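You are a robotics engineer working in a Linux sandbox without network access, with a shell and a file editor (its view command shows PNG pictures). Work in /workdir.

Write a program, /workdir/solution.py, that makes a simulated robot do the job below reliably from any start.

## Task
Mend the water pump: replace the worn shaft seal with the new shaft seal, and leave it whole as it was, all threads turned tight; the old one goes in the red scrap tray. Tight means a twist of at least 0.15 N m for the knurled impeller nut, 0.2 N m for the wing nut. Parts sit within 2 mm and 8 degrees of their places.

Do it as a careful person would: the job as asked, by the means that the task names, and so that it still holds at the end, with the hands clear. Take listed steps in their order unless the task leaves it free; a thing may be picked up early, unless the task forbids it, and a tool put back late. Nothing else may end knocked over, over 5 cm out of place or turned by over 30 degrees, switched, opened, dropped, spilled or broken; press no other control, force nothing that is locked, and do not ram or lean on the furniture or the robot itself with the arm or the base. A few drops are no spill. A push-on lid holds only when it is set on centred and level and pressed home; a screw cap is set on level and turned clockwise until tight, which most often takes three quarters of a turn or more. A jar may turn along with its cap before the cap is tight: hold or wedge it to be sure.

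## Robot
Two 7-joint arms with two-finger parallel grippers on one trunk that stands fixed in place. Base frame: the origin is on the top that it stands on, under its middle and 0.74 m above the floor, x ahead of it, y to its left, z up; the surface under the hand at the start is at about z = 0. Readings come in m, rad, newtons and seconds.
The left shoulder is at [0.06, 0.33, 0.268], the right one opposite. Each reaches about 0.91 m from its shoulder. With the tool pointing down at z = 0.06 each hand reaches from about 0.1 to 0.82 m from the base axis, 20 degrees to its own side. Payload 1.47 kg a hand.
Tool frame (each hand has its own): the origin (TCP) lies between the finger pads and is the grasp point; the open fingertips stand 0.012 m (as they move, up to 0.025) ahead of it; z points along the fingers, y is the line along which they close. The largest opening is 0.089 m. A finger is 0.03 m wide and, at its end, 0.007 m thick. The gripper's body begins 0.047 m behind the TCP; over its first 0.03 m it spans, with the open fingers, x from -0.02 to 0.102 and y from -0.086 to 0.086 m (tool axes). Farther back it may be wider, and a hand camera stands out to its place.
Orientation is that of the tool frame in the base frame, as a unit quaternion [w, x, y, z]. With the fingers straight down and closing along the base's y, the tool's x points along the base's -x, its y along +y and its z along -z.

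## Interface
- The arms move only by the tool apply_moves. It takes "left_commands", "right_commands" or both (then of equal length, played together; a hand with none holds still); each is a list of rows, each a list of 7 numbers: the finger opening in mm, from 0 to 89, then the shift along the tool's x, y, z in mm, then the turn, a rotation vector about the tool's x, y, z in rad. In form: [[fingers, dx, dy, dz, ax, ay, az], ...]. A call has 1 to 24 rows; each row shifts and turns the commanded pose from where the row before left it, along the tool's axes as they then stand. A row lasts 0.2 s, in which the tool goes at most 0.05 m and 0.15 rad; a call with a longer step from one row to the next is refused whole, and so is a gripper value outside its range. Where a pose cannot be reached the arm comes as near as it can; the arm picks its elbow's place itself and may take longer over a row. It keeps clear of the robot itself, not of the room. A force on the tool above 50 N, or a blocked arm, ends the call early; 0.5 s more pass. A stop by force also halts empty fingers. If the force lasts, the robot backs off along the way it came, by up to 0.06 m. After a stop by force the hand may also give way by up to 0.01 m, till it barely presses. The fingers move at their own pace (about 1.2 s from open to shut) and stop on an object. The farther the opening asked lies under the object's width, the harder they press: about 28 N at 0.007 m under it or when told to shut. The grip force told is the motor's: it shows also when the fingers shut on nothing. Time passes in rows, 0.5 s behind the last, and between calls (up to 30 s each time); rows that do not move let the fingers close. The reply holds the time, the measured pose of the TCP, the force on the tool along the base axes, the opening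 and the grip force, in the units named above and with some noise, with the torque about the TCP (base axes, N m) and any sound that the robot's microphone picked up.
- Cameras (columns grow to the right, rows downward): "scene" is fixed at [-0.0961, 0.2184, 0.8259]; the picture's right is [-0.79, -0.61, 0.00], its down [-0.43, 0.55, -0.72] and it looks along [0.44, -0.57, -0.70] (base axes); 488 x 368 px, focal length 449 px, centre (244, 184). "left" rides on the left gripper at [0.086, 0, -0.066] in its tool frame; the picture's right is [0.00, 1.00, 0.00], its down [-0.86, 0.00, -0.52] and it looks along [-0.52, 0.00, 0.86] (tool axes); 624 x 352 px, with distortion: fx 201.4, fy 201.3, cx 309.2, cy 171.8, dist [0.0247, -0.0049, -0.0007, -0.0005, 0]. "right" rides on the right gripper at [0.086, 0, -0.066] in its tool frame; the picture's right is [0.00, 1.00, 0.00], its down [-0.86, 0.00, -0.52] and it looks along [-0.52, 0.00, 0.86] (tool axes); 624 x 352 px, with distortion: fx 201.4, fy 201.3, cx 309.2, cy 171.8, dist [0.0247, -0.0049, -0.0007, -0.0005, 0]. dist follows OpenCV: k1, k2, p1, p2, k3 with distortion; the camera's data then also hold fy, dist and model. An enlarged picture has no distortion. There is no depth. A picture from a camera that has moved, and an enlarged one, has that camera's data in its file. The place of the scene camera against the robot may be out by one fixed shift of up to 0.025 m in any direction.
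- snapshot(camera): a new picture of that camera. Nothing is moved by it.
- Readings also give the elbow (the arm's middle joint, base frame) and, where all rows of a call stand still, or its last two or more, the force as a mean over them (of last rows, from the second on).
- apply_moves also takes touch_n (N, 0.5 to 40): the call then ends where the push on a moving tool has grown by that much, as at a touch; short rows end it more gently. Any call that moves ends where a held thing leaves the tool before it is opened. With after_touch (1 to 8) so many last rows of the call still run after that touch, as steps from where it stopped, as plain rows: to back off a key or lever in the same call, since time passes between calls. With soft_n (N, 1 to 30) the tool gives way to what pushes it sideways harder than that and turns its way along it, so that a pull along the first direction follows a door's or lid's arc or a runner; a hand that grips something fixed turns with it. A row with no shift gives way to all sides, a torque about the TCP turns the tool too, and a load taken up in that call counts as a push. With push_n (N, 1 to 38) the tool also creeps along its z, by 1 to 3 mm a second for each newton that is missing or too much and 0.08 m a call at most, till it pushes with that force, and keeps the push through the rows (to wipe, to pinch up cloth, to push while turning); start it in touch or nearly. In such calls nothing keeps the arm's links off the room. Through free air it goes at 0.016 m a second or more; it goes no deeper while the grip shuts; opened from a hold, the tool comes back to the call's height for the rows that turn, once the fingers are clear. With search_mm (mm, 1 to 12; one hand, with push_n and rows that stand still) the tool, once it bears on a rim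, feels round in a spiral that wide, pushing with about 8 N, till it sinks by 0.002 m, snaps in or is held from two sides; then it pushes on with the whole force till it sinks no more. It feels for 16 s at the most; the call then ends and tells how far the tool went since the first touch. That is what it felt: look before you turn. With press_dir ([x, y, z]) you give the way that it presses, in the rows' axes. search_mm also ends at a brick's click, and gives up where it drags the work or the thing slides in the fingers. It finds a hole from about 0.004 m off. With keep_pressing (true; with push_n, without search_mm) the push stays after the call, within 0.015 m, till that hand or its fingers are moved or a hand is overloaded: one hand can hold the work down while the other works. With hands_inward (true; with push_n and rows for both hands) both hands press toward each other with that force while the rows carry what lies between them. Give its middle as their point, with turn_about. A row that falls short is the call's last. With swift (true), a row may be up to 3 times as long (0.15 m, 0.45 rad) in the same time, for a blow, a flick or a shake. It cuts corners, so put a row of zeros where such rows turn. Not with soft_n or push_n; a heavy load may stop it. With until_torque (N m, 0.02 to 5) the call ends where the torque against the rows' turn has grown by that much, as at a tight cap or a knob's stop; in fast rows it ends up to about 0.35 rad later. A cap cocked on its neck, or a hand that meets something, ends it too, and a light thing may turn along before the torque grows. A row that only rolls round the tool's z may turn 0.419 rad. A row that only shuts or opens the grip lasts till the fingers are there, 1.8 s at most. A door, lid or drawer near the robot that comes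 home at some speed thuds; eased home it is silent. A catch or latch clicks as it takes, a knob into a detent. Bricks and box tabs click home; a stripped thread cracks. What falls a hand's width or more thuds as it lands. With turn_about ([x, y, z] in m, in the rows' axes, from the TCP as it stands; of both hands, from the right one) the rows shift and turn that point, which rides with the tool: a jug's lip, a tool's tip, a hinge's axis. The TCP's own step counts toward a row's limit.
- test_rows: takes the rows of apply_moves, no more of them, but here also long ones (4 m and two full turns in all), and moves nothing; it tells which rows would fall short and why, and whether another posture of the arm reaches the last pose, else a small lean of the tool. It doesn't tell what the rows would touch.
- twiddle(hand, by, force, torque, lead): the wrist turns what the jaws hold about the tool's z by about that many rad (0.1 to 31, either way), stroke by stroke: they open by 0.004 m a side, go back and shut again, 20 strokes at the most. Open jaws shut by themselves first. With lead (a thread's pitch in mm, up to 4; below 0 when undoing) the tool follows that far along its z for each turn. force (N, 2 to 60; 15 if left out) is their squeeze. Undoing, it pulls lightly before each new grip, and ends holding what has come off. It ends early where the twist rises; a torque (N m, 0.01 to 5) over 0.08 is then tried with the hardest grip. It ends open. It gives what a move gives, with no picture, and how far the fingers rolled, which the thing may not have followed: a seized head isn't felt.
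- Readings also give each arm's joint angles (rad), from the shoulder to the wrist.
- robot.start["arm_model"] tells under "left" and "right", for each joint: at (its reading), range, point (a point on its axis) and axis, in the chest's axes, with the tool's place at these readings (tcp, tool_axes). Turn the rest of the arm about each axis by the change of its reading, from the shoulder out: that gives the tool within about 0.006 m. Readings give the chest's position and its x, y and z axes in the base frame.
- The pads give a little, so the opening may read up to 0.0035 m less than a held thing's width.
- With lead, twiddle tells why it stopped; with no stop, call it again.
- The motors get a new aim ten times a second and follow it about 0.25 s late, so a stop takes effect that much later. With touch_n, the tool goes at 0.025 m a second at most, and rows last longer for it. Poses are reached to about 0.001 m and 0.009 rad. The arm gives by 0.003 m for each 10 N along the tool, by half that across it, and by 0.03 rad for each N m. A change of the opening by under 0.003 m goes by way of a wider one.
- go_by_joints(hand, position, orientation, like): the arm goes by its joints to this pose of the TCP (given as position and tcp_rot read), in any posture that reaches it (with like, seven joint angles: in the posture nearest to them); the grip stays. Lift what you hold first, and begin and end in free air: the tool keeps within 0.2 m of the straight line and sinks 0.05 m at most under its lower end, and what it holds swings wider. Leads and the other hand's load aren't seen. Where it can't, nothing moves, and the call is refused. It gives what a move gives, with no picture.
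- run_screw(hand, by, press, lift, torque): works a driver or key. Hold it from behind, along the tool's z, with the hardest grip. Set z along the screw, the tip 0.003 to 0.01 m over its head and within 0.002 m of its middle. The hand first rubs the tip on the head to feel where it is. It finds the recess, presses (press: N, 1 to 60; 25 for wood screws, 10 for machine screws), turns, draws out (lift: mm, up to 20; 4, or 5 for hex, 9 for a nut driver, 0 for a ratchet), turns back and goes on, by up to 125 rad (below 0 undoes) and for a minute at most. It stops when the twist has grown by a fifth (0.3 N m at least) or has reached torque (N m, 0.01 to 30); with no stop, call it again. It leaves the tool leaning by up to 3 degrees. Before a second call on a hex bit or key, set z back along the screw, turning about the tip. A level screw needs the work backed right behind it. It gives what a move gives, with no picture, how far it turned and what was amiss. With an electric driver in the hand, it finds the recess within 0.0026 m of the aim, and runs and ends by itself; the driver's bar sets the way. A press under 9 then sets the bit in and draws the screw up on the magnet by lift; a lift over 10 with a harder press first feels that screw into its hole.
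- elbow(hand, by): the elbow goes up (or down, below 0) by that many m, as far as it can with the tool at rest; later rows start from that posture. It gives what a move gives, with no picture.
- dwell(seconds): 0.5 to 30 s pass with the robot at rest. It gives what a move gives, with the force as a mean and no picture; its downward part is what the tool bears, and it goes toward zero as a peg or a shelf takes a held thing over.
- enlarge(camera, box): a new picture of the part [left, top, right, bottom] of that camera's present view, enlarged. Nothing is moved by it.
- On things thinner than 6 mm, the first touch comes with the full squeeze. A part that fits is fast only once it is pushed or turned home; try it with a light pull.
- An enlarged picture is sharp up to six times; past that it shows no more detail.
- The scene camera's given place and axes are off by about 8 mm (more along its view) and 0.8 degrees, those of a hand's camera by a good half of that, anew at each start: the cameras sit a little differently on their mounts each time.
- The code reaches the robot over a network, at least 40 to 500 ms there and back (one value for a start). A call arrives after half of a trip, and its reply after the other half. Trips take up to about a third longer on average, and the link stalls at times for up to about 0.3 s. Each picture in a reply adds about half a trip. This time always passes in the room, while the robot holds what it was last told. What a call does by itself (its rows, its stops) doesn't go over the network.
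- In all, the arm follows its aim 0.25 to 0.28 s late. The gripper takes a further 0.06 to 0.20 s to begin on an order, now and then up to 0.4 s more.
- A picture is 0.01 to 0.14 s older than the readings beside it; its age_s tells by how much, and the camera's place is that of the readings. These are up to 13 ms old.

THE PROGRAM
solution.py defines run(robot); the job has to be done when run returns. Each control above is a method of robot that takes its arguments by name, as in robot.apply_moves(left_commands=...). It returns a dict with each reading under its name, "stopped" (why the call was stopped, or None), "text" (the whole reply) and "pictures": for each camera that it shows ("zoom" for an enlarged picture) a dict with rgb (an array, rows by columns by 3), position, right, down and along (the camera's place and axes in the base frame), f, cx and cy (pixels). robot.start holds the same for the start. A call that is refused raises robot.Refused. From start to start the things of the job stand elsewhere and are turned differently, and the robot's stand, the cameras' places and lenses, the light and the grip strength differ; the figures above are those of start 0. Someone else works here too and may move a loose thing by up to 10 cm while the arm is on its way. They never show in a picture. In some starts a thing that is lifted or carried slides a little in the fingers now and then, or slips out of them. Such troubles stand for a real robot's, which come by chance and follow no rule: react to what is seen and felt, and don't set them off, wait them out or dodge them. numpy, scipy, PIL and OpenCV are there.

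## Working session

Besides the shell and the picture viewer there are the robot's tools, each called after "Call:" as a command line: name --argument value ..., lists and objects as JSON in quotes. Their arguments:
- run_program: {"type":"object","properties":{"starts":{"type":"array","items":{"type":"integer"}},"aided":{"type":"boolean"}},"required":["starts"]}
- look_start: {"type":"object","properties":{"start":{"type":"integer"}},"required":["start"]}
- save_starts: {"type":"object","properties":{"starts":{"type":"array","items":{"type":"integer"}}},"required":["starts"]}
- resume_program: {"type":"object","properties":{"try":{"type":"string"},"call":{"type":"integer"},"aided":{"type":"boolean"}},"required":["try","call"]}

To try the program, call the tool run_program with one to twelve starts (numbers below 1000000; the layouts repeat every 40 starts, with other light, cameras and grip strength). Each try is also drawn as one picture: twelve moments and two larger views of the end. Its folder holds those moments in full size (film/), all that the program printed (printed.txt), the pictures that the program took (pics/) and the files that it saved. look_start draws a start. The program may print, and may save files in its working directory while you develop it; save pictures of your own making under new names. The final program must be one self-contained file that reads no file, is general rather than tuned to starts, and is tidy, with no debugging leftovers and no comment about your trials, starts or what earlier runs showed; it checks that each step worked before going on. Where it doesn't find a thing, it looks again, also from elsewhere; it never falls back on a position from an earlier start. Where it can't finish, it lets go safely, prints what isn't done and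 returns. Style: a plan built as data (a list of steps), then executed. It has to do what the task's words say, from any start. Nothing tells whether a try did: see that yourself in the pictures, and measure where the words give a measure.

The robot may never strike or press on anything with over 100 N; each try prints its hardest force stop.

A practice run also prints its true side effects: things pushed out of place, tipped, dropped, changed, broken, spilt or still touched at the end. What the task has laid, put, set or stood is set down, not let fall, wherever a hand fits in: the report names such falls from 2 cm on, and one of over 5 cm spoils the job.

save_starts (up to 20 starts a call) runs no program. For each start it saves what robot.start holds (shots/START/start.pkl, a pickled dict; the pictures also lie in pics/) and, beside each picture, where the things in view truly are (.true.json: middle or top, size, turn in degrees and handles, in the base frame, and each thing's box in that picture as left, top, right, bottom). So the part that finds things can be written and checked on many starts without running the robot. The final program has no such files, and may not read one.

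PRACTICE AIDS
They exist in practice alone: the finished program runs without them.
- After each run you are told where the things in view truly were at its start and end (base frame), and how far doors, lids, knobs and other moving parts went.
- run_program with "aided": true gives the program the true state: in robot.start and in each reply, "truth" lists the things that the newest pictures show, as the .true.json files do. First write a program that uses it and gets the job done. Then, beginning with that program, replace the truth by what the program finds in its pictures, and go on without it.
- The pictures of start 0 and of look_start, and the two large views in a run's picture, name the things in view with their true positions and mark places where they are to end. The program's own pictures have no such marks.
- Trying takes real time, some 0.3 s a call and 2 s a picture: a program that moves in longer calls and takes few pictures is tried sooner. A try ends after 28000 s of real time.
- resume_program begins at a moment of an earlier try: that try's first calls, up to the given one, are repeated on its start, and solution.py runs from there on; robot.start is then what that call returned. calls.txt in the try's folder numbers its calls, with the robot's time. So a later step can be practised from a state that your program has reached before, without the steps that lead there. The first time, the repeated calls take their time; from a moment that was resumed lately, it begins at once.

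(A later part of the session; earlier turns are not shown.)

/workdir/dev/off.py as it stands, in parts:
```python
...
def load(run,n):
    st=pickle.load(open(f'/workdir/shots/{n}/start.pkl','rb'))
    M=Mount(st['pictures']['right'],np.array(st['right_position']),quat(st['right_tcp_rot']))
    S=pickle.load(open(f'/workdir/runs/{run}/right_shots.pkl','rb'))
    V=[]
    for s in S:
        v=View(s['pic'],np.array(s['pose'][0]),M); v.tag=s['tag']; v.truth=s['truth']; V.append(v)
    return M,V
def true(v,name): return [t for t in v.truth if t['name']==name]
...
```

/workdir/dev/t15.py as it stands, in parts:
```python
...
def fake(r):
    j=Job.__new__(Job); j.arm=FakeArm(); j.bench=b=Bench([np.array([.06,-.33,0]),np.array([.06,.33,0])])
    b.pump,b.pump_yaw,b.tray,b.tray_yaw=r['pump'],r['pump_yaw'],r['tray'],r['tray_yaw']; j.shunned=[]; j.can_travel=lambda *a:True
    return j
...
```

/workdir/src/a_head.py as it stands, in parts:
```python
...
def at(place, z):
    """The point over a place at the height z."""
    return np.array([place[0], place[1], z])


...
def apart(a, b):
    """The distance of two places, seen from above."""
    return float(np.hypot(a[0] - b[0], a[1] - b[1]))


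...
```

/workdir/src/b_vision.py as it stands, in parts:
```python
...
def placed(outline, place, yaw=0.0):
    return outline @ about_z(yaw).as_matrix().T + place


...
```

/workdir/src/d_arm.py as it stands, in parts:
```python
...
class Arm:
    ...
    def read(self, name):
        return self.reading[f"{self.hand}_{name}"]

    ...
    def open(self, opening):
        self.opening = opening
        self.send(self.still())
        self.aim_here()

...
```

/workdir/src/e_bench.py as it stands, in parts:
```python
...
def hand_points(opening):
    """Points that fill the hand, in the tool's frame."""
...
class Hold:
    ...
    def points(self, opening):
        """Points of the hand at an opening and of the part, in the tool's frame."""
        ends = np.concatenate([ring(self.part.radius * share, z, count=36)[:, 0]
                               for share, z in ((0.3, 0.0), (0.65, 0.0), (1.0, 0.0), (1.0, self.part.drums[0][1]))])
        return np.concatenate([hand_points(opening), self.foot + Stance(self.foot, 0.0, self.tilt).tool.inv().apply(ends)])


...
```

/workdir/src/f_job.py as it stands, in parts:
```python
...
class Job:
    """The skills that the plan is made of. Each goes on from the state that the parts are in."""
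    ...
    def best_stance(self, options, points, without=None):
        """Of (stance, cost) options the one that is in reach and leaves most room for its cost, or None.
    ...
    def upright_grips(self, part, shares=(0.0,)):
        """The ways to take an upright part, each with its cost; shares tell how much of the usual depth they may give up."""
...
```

```bash
cd /workdir && grep -nE "new seal|< tray|< measure" runs/023_start25/log.txt | cut -c1-200 | head -20; sed -n 498,530p runs/023_start25/log.txt | cut -c1-170; python3 -c "
import cv2
a=cv2.imread('runs/023_start25/map.png'); b=cv2.imread('runs/023_start25/film/01_'+[f for f in __import__('os').listdir('runs/023_start25/film') if f.startswith('01_')][0][3:])
import numpy as np
a=cv2.resize(a,(400,400)); cv2.imwrite('/tmp/m.png',np.hstack([a,b]))"
```

```text
19:  33.1  < measure True [252.9, -119.8, 0.0] 0.07 [-0.6, -1.6, -4.8, -6.4, 0.4, 4.7]
22:  37.6  > pick_out new seal View [252.9, -119.8, 0.0] 0.400
23:  37.6   < spot new seal near [342.9, -161.4, 0.0] True [342.4, -161.2, 0.0] yaw 0.0 TRUE [343.0, -161.0, 6.0] foot 0 yaw 101.0 tilt 0 tint 0.62 match [0.96 0.96] pic 9
489: 647.8  > close_on new seal S([342.4, -161.2, 35.4] y-69 t0)
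494: 653.1   !! TROUBLE the fingers did not get the new seal
502: 662.2  > pick_out new seal View [342.4, -161.2, 0.0] 0.130
503: 662.2   < spot new seal near [349.6, -157.2, 0.0] True [349.5, -157.4, 0.0] yaw 0.0 TRUE [350.0, -157.0, 6.0] foot 0 yaw 101.0 tilt 0 tint 0.83 match [0.97 0.97] pic 43
509: 667.2  < spot new seal near [349.5, -157.4, 0.0] True [349.6, -157.5, 0.0] yaw 0.0 TRUE [350.0, -157.0, 6.0] foot 0 yaw 101.0 tilt 0 tint 1.19 match [0.91 0.92] pic 44
510: 667.2  > close_on new seal S([349.6, -157.5, 27.2] y-12 t0)
516: 672.6  > lift new seal 0.045
518: 675.5  > park new seal
531: 686.5    < spot new seal near [275.9, 24.6, 0.0] True [275.9, 25.0, 0.0] yaw 13.7 TRUE [276.0, 25.0, 6.0] foot 0 yaw 115.0 tilt 0 tint 0.85 match [0.92 0.95] pic 45
537: 692.9  < spot new seal near [275.9, 25.0, 0.0] True [275.8, 24.5, 0.0] yaw 13.7 TRUE [276.0, 25.0, 6.0] foot 0 yaw 115.0 tilt 0 tint 0.90 match [0.96 0.95] pic 46
538: 692.9  > close_on new seal S([275.8, 24.5, 27.2] y116 t0)
544: 698.3  > lift new seal 0.045
546: 701.1  > insert new seal
563: 718.9  > see_on_pump new seal -0.959 0.002
567: 720.8   < spot new seal near [252.9, -119.8, 76.0] True [253.0, -119.6, 76.0] yaw 0.0 TRUE [253.0, -120.0, 82.0] foot 76 yaw 101.0 tilt 0 tint 0.83 match [0.77 0.57] pic 48
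 657.2     #307 apply 4  p [342.6, -160.1, 79.5] y-69 l0.1 F [-0.1, -0.4, 0.3] T 0.01 w29.9 g0 J3 1.7 J7 2.6 
 657.2   > travel S([325.3, -171.5, 270.0] y31 t0)
 658.8      #308 apply 4  p [342.2, -161.2, 267.0] y-69 l0.3 F [-1.1, -0.9, 0.2] T 0.0 w29.9 g0 J3 2.2 J7 2.5 
 662.2      #309 apply 14  p [325.7, -170.9, 267.0] y31 l0.0 F [0.1, 0.6, -0.3] T -0.02 w29.9 g0 J3 2.3 J7 1.0 
 662.2  > pick_out new seal View [342.4, -161.2, 0.0] 0.130
 662.2   < spot new seal near [349.6, -157.2, 0.0] True [349.5, -157.4, 0.0] yaw 0.0 TRUE [350.0, -157.0, 6.0] foot 0 yaw 101.0 tilt 0 tint 0.83 match [0.97 0.97] pic 43
 662.2  < pick_out True
 662.2  < best_stance S([349.5, -157.4, 27.2] y-12 t0)
 662.2  > travel S([349.5, -157.4, 72.2] y-12 t0)
 665.2     #312 apply 6  p [350.1, -157.5, 266.7] y-12 l0.3 F [-0.2, -0.6, -0.6] T 0.02 w34.7 g0 J3 2.2 J7 1.6 
 667.2     #313 apply 7  p [348.8, -157.3, 69.8] y-12 l0.4 F [-0.4, 1.0, 0.1] T -0.03 w34.7 g0 J3 1.7 J7 1.7 
 667.2  < spot new seal near [349.5, -157.4, 0.0] True [349.6, -157.5, 0.0] yaw 0.0 TRUE [350.0, -157.0, 6.0] foot 0 yaw 101.0 tilt 0 tint 1.19 match [0.91 0.92] pic 44
 667.2  > close_on new seal S([349.6, -157.5, 27.2] y-12 t0)
 668.5     #315 apply 2  p [348.6, -157.7, 44.6] y-12 l0.4 F [0.1, 0.3, 0.4] T 0.0 w34.7 g0 J3 1.6 J7 1.7 
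 669.4     #316 apply 1  p [349.8, -157.6, 47.2] y-13 l0.4 F [0.6, -0.9, -0.8] T 0.0 w34.7 g0 J3 1.6 J7 1.7 
 671.0     #317 apply 5 touch=6 p [350.7, -157.3, 26.6] y-13 l0.5 F [0.0, -0.6, 1.7] T -0.01 w34.7 g0 J3 1.6 J7 1.7 
 672.6     #318 apply 2  p [349.3, -157.7, 27.5] y-12 l0.4 F [-0.8, -0.4, 0.5] T 0.01 w25.1 g28 J3 1.6 J7 1.7 
 672.6  < hold [0.1, -0.0, 27.5] gap 25.1
 672.6  > lift new seal 0.045
 675.5     #319 apply 11 touch=14 p [349.7, -158.1, 72.3] y-12 l0.4 F [-0.1, -0.2, -0.4] T 0.02 w25.1 g28 J3 1.7 J7 1.7 
 675.5  > park new seal
 675.5   < best_stance S([276.0, 24.1, 27.5] y1 t0)
 675.5   > set_down S([276.0, 24.1, 27.5] y1 t0) table
 675.5    > travel S([276.0, 24.1, 47.5] y1 t0)
 676.8       #320 apply 2  p [349.1, -158.7, 136.8] y-12 l0.2 F [-0.3, 0.0, -0.3] T 0.03 w25.1 g28 J3 1.9 J7 1.6 
 678.5       #321 apply 5  p [274.2, 24.4, 137.5] y1 l0.6 F [0.6, 0.0, -0.3] T 0.02 w25.1 g28 J3 1.8 J7 1.8 
 679.9       #322 apply 4  p [274.5, 23.2, 48.4] y1 l0.6 F [0.2, -0.9, 0.5] T 0.01 w25.1 g27 J3 1.5 J7 1.9 
 680.7      #323 apply 1  p [275.7, 24.3, 47.4] y1 l0.4 F [0.0, -1.1, 0.7] T -0.04 w25.1 g28 J3 1.5 J7 1.9 
 681.9      #324 apply 3 touch=3 p [275.9, 24.4, 35.2] y1 l0.3 F [0.4, -0.2, 0.9] T -0.01 w25.1 g28 J3 1.5 J7 1.9 
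 683.8      #325 apply 11 touch=2.5 p [275.8, 24.8, 27.7] y1 l0.4 F [0.5, -0.4, 0.4] T 0.02 w25.1 g28 J3 1.5 J7 1.9 stopped in row 6 : the force on the tool changed by as
 683.8    > let_go table [275.9, 24.6, 0.0]
 685.0       #326 apply 1  p [276.0, 24.9, 27.7] y1 l0.3 F [-1.0, 0.4, 1.0] T 0.01 w34.5 g0 J3 1.5 J7 1.9 
 686.5       #327 apply 4  p [276.3, 25.0, 72.5] y1 l0.1 F [-0.1, -0.1, 0.1] T 0.0 w34.5 g0 J3 1.6 J7 1.8 [ WARN:0@0.014] global loadsave.cpp:275 findDecoder imread_('runs/023_start25/map.png'): can't open/read file: check file path/integrity
Traceback (most recent call last):
  File "<string>", line 5, in <module>
    a=cv2.resize(a,(400,400)); cv2.imwrite('/tmp/m.png',np.hstack([a,b]))
cv2.error: OpenCV(4.12.0) /io/opencv/modules/imgproc/src/resize.cpp:4208: error: (-215:Assertion failed) !ssize.empty() in function 'resize'
```

View /tmp/m.png

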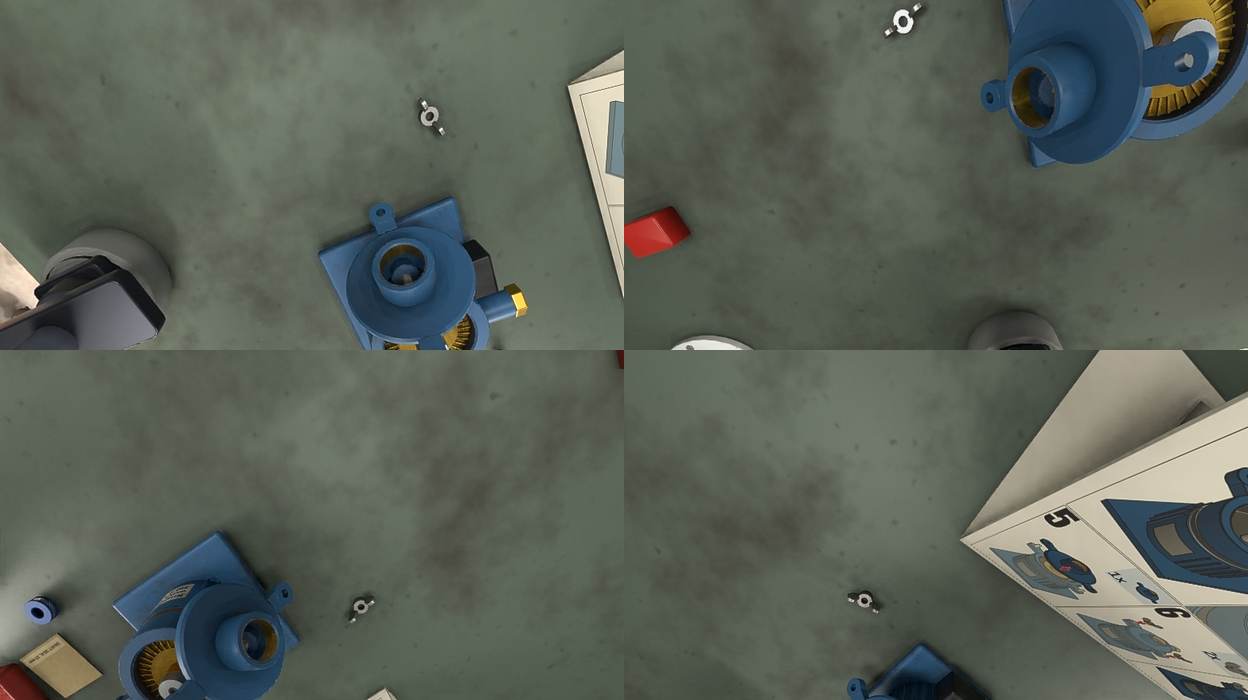

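```bash
cd /workdir && cat dev/t19.py | head -50; ls shots | wc -l; python3 -c "
import json,glob
f=glob.glob('shots/25/pics/*right*.true.json')+glob.glob('shots/25/pics/*scene*.true.json')
for x in f:
    d=json.load(open(x)); print(x); 
    for t in (d if isinstance(d,list) else d.get('things',d)): print({k:t[k] for k in t if k in('name','centre','yaw','size','middle')})
" | cut -c1-160 | head -40
```

```text
from t16 import *
S=list(allsamples()); R=pickle.load(open('/tmp/poses.pkl','rb'))
for (r,j,b,p,c),poses in zip(S,R):
    T=[x for x in poses if np.linalg.norm(x[1]-c)<.01]
    if not T: continue
    b.note(p,*T[0][1:]); t=time.time()
    if p.state!='fallen' or (p.axis is UPRIGHT and c[2]<.02): continue
    p.state='lost'; up=p.axis is UPRIGHT
    s=j.best_stance(j.upright_grips(p,(0,.3,.55,.7,.85)) if up else j.righting_grips(p),hand_points(p.opening))
    out='NO ROOM' if s is None else 'tilt %.0f twist %.0f upright at %.0f sideways %.0f tips z %.0f'%(np.degrees(s.tilt),np.degrees(j.arm.facing(s.place)-s.yaw),np.degrees(s.tilt-p.lean(s.yaw)),np.degrees(np.arcsin(p.axis@heading(s.yaw+PI/2))),1e3*(s.place+s.tool.apply(hand_points(p.opening)))[:,2].min())
    print(r['s'],p.name[:11].ljust(11),np.round((c-b.pump)*1e3).astype(int),r['true']['tilt'],out,'%.0fs'%(time.time()-t),flush=True)
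40
shots/25/pics/000_right.true.json
{'name': 'new shaft seal', 'centre': [0.343, -0.161, 0.006], 'size': [0.025, 0.025, 0.012], 'yaw': 101.0}
{'name': 'pump cover', 'centre': [0.253, -0.12, 0.116], 'size': [0.143, 0.09, 0.04], 'yaw': -90.0}
{'name': 'knurled impeller nut', 'centre': [0.253, -0.12, 0.11], 'size': [0.022, 0.022, 0.012], 'yaw': -90.0}
{'name': 'wing nut', 'centre': [0.253, -0.058, 0.12], 'size': [0.027, 0.024, 0.02], 'yaw': -90.0}
{'name': 'wing nut', 'centre': [0.253, -0.182, 0.12], 'size': [0.027, 0.024, 0.02], 'yaw': -90.0}
{'name': 'red scrap tray', 'size': [0.1, 0.08], 'yaw': -175.0}
{'name': 'leaflet', 'centre': [0.543, -0.045, 0.133], 'size': [0.42, 0.193, 0.265], 'yaw': -80.0}
{'name': 'water pump body', 'centre': [0.258, -0.12, 0.06], 'size': [0.143, 0.139, 0.119], 'yaw': -90.0}
{'name': 'creased slot liner', 'centre': [0.337, -0.542, 0.039], 'size': [0.02, 0.014, 0.05], 'yaw': -90.0}
{'name': 'creased slot liner', 'centre': [0.291, -0.542, 0.039], 'size': [0.02, 0.014, 0.05], 'yaw': -90.0}
{'name': 'creased slot liner', 'centre': [0.245, -0.542, 0.039], 'size': [0.02, 0.014, 0.05], 'yaw': -90.0}
{'name': 'creased slot liner', 'centre': [0.337, -0.598, 0.039], 'size': [0.02, 0.014, 0.05], 'yaw': -90.0}
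{'name': 'creased slot liner', 'centre': [0.291, -0.598, 0.039], 'size': [0.02, 0.014, 0.05], 'yaw': -90.0}
{'name': 'creased slot liner', 'centre': [0.199, -0.542, 0.039], 'size': [0.02, 0.014, 0.05], 'yaw': -90.0}
{'name': 'creased slot liner', 'centre': [0.245, -0.598, 0.039], 'size': [0.02, 0.014, 0.05], 'yaw': -90.0}
{'name': 'scrap tray', 'centre': [0.3, -0.333, 0.016], 'size': [0.11, 0.09, 0.032], 'yaw': -175.0}
shots/25/pics/000_scene.true.json
{'name': 'new shaft seal', 'centre': [0.343, -0.161, 0.006], 'size': [0.025, 0.025, 0.012], 'yaw': 101.0}
{'name': 'pump cover', 'centre': [0.253, -0.12, 0.116], 'size': [0.143, 0.09, 0.04], 'yaw': -90.0}
{'name': 'knurled impeller nut', 'centre': [0.253, -0.12, 0.11], 'size': [0.022, 0.022, 0.012], 'yaw': -90.0}
{'name': 'wing nut', 'centre': [0.253, -0.058, 0.12], 'size': [0.027, 0.024, 0.02], 'yaw': -90.0}
{'name': 'wing nut', 'centre': [0.253, -0.182, 0.12], 'size': [0.027, 0.024, 0.02], 'yaw': -90.0}
{'name': 'red scrap tray', 'size': [0.1, 0.08], 'yaw': -175.0}
{'name': 'leaflet', 'centre': [0.543, -0.045, 0.133], 'size': [0.42, 0.193, 0.265], 'yaw': -80.0}
{'name': 'water pump body', 'centre': [0.258, -0.12, 0.06], 'size': [0.143, 0.139, 0.119], 'yaw': -90.0}
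{'name': 'creased slot liner', 'centre': [0.337, -0.542, 0.039], 'size': [0.02, 0.014, 0.05], 'yaw': -90.0}
{'name': 'creased slot liner', 'centre': [0.291, -0.542, 0.039], 'size': [0.02, 0.014, 0.05], 'yaw': -90.0}
{'name': 'creased slot liner', 'centre': [0.245, -0.542, 0.039], 'size': [0.02, 0.014, 0.05], 'yaw': -90.0}
{'name': 'creased slot liner', 'centre': [0.337, -0.598, 0.039], 'size': [0.02, 0.014, 0.05], 'yaw': -90.0}
{'name': 'creased slot liner', 'centre': [0.291, -0.598, 0.039], 'size': [0.02, 0.014, 0.05], 'yaw': -90.0}
{'name': 'creased slot liner', 'centre': [0.199, -0.542, 0.039], 'size': [0.02, 0.014, 0.05], 'yaw': -90.0}
{'name': 'creased slot liner', 'centre': [0.245, -0.598, 0.039], 'size': [0.02, 0.014, 0.05], 'yaw': -90.0}
{'name': 'scrap tray', 'centre': [0.3, -0.333, 0.016], 'size': [0.11, 0.09, 0.032], 'yaw': -175.0}
```

```bash
cd /workdir && cat dev/t16.py | head -40; cat > dev/fake.py <<'E'
import pickle,glob,sys,time,json
for f in sorted(glob.glob('/workdir/src/[a-g]_*.py')): exec(compile(open(f).read(),f,'exec'))
np.set_printoptions(precision=2,suppress=True,linewidth=170)
class R:
    Refused=KeyError
    def __init__(s,n): s.start=pickle.load(open(f'/workdir/shots/{n}/start.pkl','rb'))
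    def test_rows(s,**k): return {'text':''}
def layout(n):
    T={}
    for f in glob.glob(f'/workdir/shots/{n}/pics/*.true.json'):
        d=json.load(open(f))
        for t in (d if isinstance(d,list) else d.get('things',d)):
            if 'centre' in t: T[t['name']]=t
    j=Job(R(n)); b=j.bench
    b.pump=at(T['pump cover']['centre'],0.); b.pump_yaw=0.
    if 'scrap tray' in T: b.tray=at(T['scrap tray']['centre'],0.); b.tray_yaw=np.radians(T['scrap tray']['yaw'])
    if 'leaflet' in T:
        L=T['leaflet']; q=placed(b.grid.points()-at(L['centre'],0.),0.,-np.radians(L['yaw']))
        ins=np.minimum(L['size'][0]/2-abs(q[...,0]),L['size'][1]/2-abs(q[...,1])); b.others=np.clip(3*ins,0,.29)
    return j,T
E
cat > dev/t22.py <<'E'
exec(open('/workdir/dev/fake.py').read())
for n in range(40):
    j,T=layout(n); b=j.bench
    if 'new shaft seal' not in T: print(n,'unseen'); continue
    p=b.parts['new seal']; p.state='table'; p.place=at(T['new shaft seal']['centre'],0.)
    for k in ('cover','first wing nut','second wing nut','knurled nut','impeller','worn seal'): b.parts[k].state='lost'
    s=j.best_stance(j.upright_grips(p),hand_points(p.opening),p)
    rel=np.round((p.place-b.pump)[:2]*1e3)
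    if s is None: print(n,rel,'NONE'); continue
    room=b.room([s],hand_points(p.opening),p)[0]
    if room<.012 or s.tilt or apart(s.place,p.place)>.001: print(n,rel,'tilt %.0f off %.0f room %.0f'%(np.degrees(s.tilt),1e3*apart(s.place,p.place),room*1e3))
E
python3 dev/t22.py
```

```text
from t15 import *
# cache poses for all samples
import multiprocessing as mp
def prep(r,done):
    j=fake(r); b=j.bench; p=b.parts[r['name']]; c=np.array(r['true']['centre'])
    for n,(pl) in done.get(r['s'],{}).items(): b.parts[n].state='table'; b.parts[n].place=pl
    done.setdefault(r['s'],{})[r['name']]=c-[0,0,p.height/2] if apart(c,b.pump)>.07 else np.array([.3,.6,0])
    names=list(b.parts)
    for n in names[:names.index(p.name)]:
        if b.parts[n].state=='pump': b.parts[n].state='lost'
    p.state='lost'
    return j,b,p,c
def allsamples():
    done={}
    for r in samples():
        j,b,p,c=prep(r,done)
        if r['true']['tilt']==0 and c[2]<.021 and not (p.flat and r['s']<12): continue
        yield r,j,b,p,c
def work(k):
    r,j,b,p,c=S[k]
    return sorted(see_lying(r['wide'],p,r['last'],.14,lambda q:b.may_rest(p,q)),key=lambda x:-x[0])
if __name__=='__main__':
    cv2.setNumThreads(1)
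    S=list(allsamples())
    with mp.Pool(2) as pool: R=pool.map(work,range(len(S)),1)
    pickle.dump(R,open('/tmp/poses.pkl','wb'))
    ims=[]
    for (r,j,b,p,c),poses in zip(S,R):
        if np.linalg.norm(poses[0][1]-c)<.004: continue
        print(r['s'],p.name,[('%.2f'%m,int(np.linalg.norm(q-c)*1e3)) for m,q,t in poses])
        for q,t in ((poses[0][1],poses[0][2]),(c,None)):
            for v in r['wide']:
                im=draw(v,edges_of(p)[0]@t.as_matrix().T+q,2) if t is not None else draw(v,ring(.001,0)+q,2)
                u=((v.project(q)+.5)*2).astype(int); im=cv2.copyMakeBorder(im,200,200,200,200,0); u=np.clip(u,-100,np.array(im.shape[1::-1])-300)+200
                ims.append(im[u[1]-80:u[1]+80,u[0]-80:u[0]+80])
    sheet(ims,6)
0 [ -54. -252.] tilt 13 off 6 room 16
1 [100.  49.] tilt 13 off 6 room 4
2 [ 79. -82.] tilt 7 off 3 room 16
3 [  60. -102.] tilt 7 off 3 room 16
4 [  2. -95.] tilt 18 off 13 room 8
5 [-65.  91.] tilt 7 off 8 room 16
7 [-44. 105.] tilt 7 off 8 room 16
8 [ 90. -59.] tilt 0 off 5 room 4
9 [ -14. -238.] tilt 13 off 6 room 12
11 [-81. -57.] tilt 0 off 0 room 4
12 [-89. -70.] tilt 24 off 15 room 8
13 [ -95. -129.] tilt 13 off 11 room 12
14 [  -9. -111.] tilt 13 off 11 room 12
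15 [ -83. -195.] tilt 18 off 13 room 12
17 [-67.  94.] tilt 7 off 3 room 16
18 [ -22. -241.] tilt 7 off 3 room 16
19 [-97. -97.] tilt 7 off 3 room 16
21 [ 35. -80.] NONE
22 [  -6. -111.] tilt 18 off 8 room 8
23 [ -39. -242.] tilt 7 off 3 room 16
24 [ 21. 120.] tilt 7 off 8 room 16
25 [ 90. -41.] tilt 7 off 8 room 8
26 [ -32. -105.] NONE
27 [28. 88.] tilt 24 off 15 room 12
28 [ 50. -91.] tilt 13 off 11 room 12
29 [ 21. 108.] tilt 13 off 11 room 16
30 [ 66. -92.] tilt 7 off 3 room 16
31 [ -82. -252.] tilt 7 off 3 room 16
32 [-100.  -30.] tilt 24 off 15 room 12
33 [-13. 138.] tilt 7 off 3 room 16
34 [ -88. -166.] tilt 24 off 15 room 4
35 [ -59. -254.] tilt 13 off 6 room 16
36 [ 94. -30.] tilt 0 off 0 room 4
37 [-74.  77.] tilt 0 off 0 room 4
38 [-88.  39.] tilt 0 off 0 room 4
```

```bash
cd /workdir && for n in 21 23 24; do echo == $n; grep -nE "close_on new seal|spot new seal|> (insert|park) new seal" runs/023_start$n/log.txt | cut -c1-200 | head -8; done; sed -n 436,458p runs/023_start21/log.txt | cut -c1-170; for n in 0 4 6 13 15 17 22 27 31 34 36 38; do echo $n $(grep -E "close_on new seal" runs/021_start$n/log.txt | cut -c1-90| head -3); done
```

```text
== 21
23:  42.1   < spot new seal near [287.1, -200.5, 0.0] True [287.3, -200.3, 0.0] yaw 0.0 TRUE [288.0, -200.0, 6.0] foot 0 yaw -22.0 tilt 0 tint 0.97 match [0.97 0.97] pic 9
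448: 638.0  > close_on new seal S([291.6, -212.2, 33.5] y-71 t18)
465: 656.2   < spot new seal near [317.0, -215.2, 0.0] True [316.9, -214.7, 0.0] yaw -0.1 TRUE [317.0, -215.0, 6.0] foot 0 yaw 72.0 tilt 180 tint 0.92 match [0.95 0.97] pic 36
471: 663.1  < spot new seal near [316.9, -214.7, 0.0] True [317.3, -214.7, 0.0] yaw -0.1 TRUE [317.0, -215.0, 6.0] foot 0 yaw 72.0 tilt 180 tint 0.73 match [0.92 0.98] pic 37
472: 663.1  > close_on new seal S([317.3, -214.7, 27.2] y-76 t0)
480: 672.0  > park new seal
493: 689.4    < spot new seal near [88.5, -103.3, 0.0] True [88.5, -103.4, 0.0] yaw 158.8 TRUE [88.0, -103.0, 6.0] foot 0 yaw -129.0 tilt 180 tint 0.84 match [0.96 0.97] pic 38
499: 696.3  < spot new seal near [88.5, -103.4, 0.0] True [88.4, -103.6, 0.0] yaw 158.8 TRUE [88.0, -103.0, 6.0] foot 0 yaw -129.0 tilt 180 tint 0.85 match [0.96 0.97] pic 39
== 23
23:  38.0   < spot new seal near [214.0, -363.1, 0.0] True [215.0, -363.1, 0.0] yaw 0.0 TRUE [214.0, -362.0, 6.0] foot 0 yaw 12.0 tilt 0 tint 0.69 match [0.95 0.96] pic 9
401: 523.9  < spot new seal near [215.0, -363.1, 0.0] True [213.5, -362.4, 0.0] yaw 0.0 TRUE [214.0, -362.0, 6.0] foot 0 yaw 12.0 tilt 0 tint 0.69 match [0.96 0.94] pic 31
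402: 523.9  > close_on new seal S([218.9, -360.8, 29.9] y17 t13)
410: 532.3  > insert new seal
411: 532.3   > park new seal
424: 545.0     < spot new seal near [301.0, 14.0, 0.0] True [301.0, 14.0, 0.0] yaw 9.5 TRUE [301.0, 14.0, 6.0] foot 0 yaw 22.0 tilt 0 tint 0.44 match [0.95 0.97] pic 32
428: 547.0  < spot new seal near [301.0, 14.0, 0.0] True [301.0, 14.4, 0.0] yaw 9.5 TRUE [301.0, 14.0, 6.0] foot 0 yaw 22.0 tilt 0 tint 0.52 match [0.97 0.97] pic 33
429: 547.0  > close_on new seal S([301.0, 14.4, 27.2] y26 t0)
== 24
23:  50.4   < spot new seal near [222.2, 53.3, 0.0] True [222.2, 52.5, 0.0] yaw 0.0 TRUE [224.0, 50.0, 6.0] foot 0 yaw -116.0 tilt 0 tint 1.02 match [0.96 0.98] pic 9
400: 615.2  < spot new seal near [222.2, 52.5, 0.0] True [224.3, 48.9, 0.0] yaw 0.0 TRUE [224.0, 50.0, 6.0] foot 0 yaw -116.0 tilt 0 tint 0.91 match [0.96 0.96] pic 32
404: 618.2  < spot new seal near [224.3, 48.9, 0.0] True [224.0, 49.8, 0.0] yaw 0.0 TRUE [224.0, 50.0, 6.0] foot 0 yaw -116.0 tilt 0 tint 0.88 match [0.96 0.96] pic 33
405: 618.2  > close_on new seal S([227.2, 57.2, 28.8] y67 t7)
413: 628.6  > insert new seal
414: 628.6   > park new seal
425: 639.4     < spot new seal near [215.7, 111.6, 0.0] True [215.0, 110.9, 0.0] yaw -24.4 TRUE [215.0, 111.0, 6.0] foot 0 yaw -141.0 tilt 0 tint 0.59 match [0.96 0.96] pic 34
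429: 644.1  < spot new seal near [215.0, 110.9, 0.0] True [215.6, 110.8, 0.0] yaw -24.4 TRUE [215.0, 111.0, 6.0] foot 0 yaw -141.0 tilt 0 tint 0.94 match [0.96 0.96] pic 35
 622.6      #275 apply 1  p [309.8, -285.1, 60.2] y13 l0.3 F [-1.1, -0.4, -0.7] T -0.02 w24.6 g28 J3 -0.7 J7 0.3 stops so far: 1
 624.0      #276 apply 3 touch=3 p [309.7, -285.3, 48.1] y13 l0.3 F [0.6, -0.3, 0.1] T 0.0 w24.6 g28 J3 -0.7 J7 0.3 stops so far: 1
 626.9      #277 apply 11 touch=2.5 p [310.5, -285.8, 32.0] y13 l0.3 F [0.0, -1.3, 0.8] T -0.01 w24.6 g28 J3 -0.7 J7 0.3 stops so far: 1 | stopped in row 11 : the force o
 626.9    > let_go tray [309.5, -286.1, 4.0]
 628.0       #278 apply 1  p [310.4, -285.3, 31.9] y13 l0.4 F [0.5, 0.7, 0.4] T 0.0 w34.9 g0 J3 -0.7 J7 0.3 stops so far: 1
 629.5       #279 apply 4  p [310.8, -285.8, 77.3] y13 l0.3 F [-0.5, 0.4, 0.0] T 0.01 w34.9 g0 J3 -0.6 J7 0.3 stops so far: 1
 629.5    < spot worn seal near [309.5, -286.1, 4.0] True [310.2, -286.0, 4.0] yaw 12.5 TRUE [310.0, -286.0, 10.0] foot 4 yaw -78.0 tilt 0 tint -0.55 match [0.83 0.94] pi
 629.5  < best_stance S([291.6, -212.2, 33.5] y-71 t18)
 629.5  > travel S([291.6, -212.2, 78.5] y-71 t18)
 633.1     #281 apply 2  p [308.8, -285.6, 147.1] y13 l0.3 F [0.7, 1.2, -0.1] T 0.03 w34.9 g0 J3 -0.5 J7 0.3 stops so far: 1
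 636.5     #282 apply 13  p [291.4, -210.9, 147.4] y-71 l17.8 F [0.6, 0.0, 0.2] T 0.06 w34.9 g0 J3 -0.4 J7 1.5 stops so far: 1
 638.0     #283 apply 4  p [291.3, -212.0, 77.5] y-70 l17.9 F [-0.4, 0.5, -0.3] T 0.0 w34.9 g0 J3 -0.4 J7 1.3 stops so far: 1
 638.0  > close_on new seal S([291.6, -212.2, 33.5] y-71 t18)
 639.1     #284 apply 2  p [291.4, -211.8, 53.1] y-71 l17.9 F [-0.9, 0.1, 0.3] T 0.02 w34.9 g0 J3 -0.5 J7 1.2 stops so far: 1
 640.1     #285 apply 1  p [292.3, -212.6, 53.8] y-71 l18.0 F [-0.4, -0.6, 0.2] T -0.02 w34.9 g0 J3 -0.5 J7 1.2 stops so far: 1
 641.8     #286 apply 5 touch=6 p [292.0, -212.8, 34.2] y-71 l18.0 F [0.3, 0.1, -0.5] T 0.05 w34.9 g0 J3 -0.6 J7 1.1 stops so far: 1
 643.7     #287 apply 2  p [291.0, -211.9, 33.1] y-71 l18.0 F [-0.2, 0.2, -0.5] T -0.02 w24.4 g27 J3 -0.6 J7 1.1 stops so far: 1
 643.7  < hold [-1.3, -0.0, 35.2] gap 24.4
 643.7  > lift new seal 0.045
 646.5     #288 apply 11 touch=14 p [291.8, -212.0, 74.1] y-71 l18.0 F [0.2, -0.3, -0.9] T -0.01 w0.1 g23 J3 -0.4 J7 1.3 stops so far: 1 | stopped in row 11 : the held th
 646.5   !! TROUBLE stopped in row 11 (right hand): the held thing left the tool; the commanded pose is now the measured one
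 646.5  > recover
 647.5     #289 apply 1  p [291.4, -212.0, 73.9] y-71 l18.0 F [0.3, 0.0, -0.8] T 0.03 w0.1 g23 J3 -0.4 J7 1.3 stops so far: 1
0 455.7 > close_on new seal S([204.0, -373.6, 29.9] y-17 t13) 480.5 > close_on new seal S([256.3, 25.0, 27.2] y47 t0)
4 495.6 > close_on new seal S([209.6, -175.9, 30.6] y-66 t18) 506.5 > close_on new seal S([210.2, -176.0, 30.6] y-66 t18) 537.7 > close_on new seal S([196.3, 68.3, 27.2] y86 t0)
6 459.3 > close_on new seal S([158.8, -562.8, 27.2] y-67 t0)
13
15 484.5 > close_on new seal S([177.3, -313.9, 30.6] y7 t18) 515.6 > close_on new seal S([88.0, -103.5, 27.2] y83 t0) 557.2 > close_on new seal S([87.6, -106.0, 27.2] y83 t0)
17 498.4 > close_on new seal S([184.8, -70.9, 29.9] y107 t13) 524.3 > close_on new seal S([266.8, -31.5, 27.2] y41 t0)
22 481.2 > close_on new seal S([201.8, -236.7, 30.6] y-50 t18) 509.4 > close_on new seal S([279.6, -234.1, 27.2] y-105 t0)
27 460.5 > close_on new seal S([233.5, 30.2, 30.6] y78 t18) 486.6 > close_on new seal S([207.9, 57.7, 27.2] y41 t0) 509.1 > close_on new seal S([300.0, 16.3, 27.2] y70 t0)
31 452.4 > close_on new seal S([173.5, -473.5, 28.8] y-38 t7) 469.8 > close_on new seal S([85.1, -502.3, 28.8] y-12 t7) 490.9 > close_on new seal S([320.6, -333.0, 27.2] y-72 t0)
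34 498.6 > close_on new seal S([115.4, -223.9, 30.6] y88 t18) 529.4 > close_on new seal S([285.7, 40.0, 27.2] y87 t0)
36 504.1 > close_on new seal S([301.1, -102.2, 27.2] y-28 t0) 531.1 > close_on new seal S([248.1, 60.3, 27.2] y93 t0)
38 528.5 > close_on new seal S([114.8, -80.9, 27.2] y178 t0)
```

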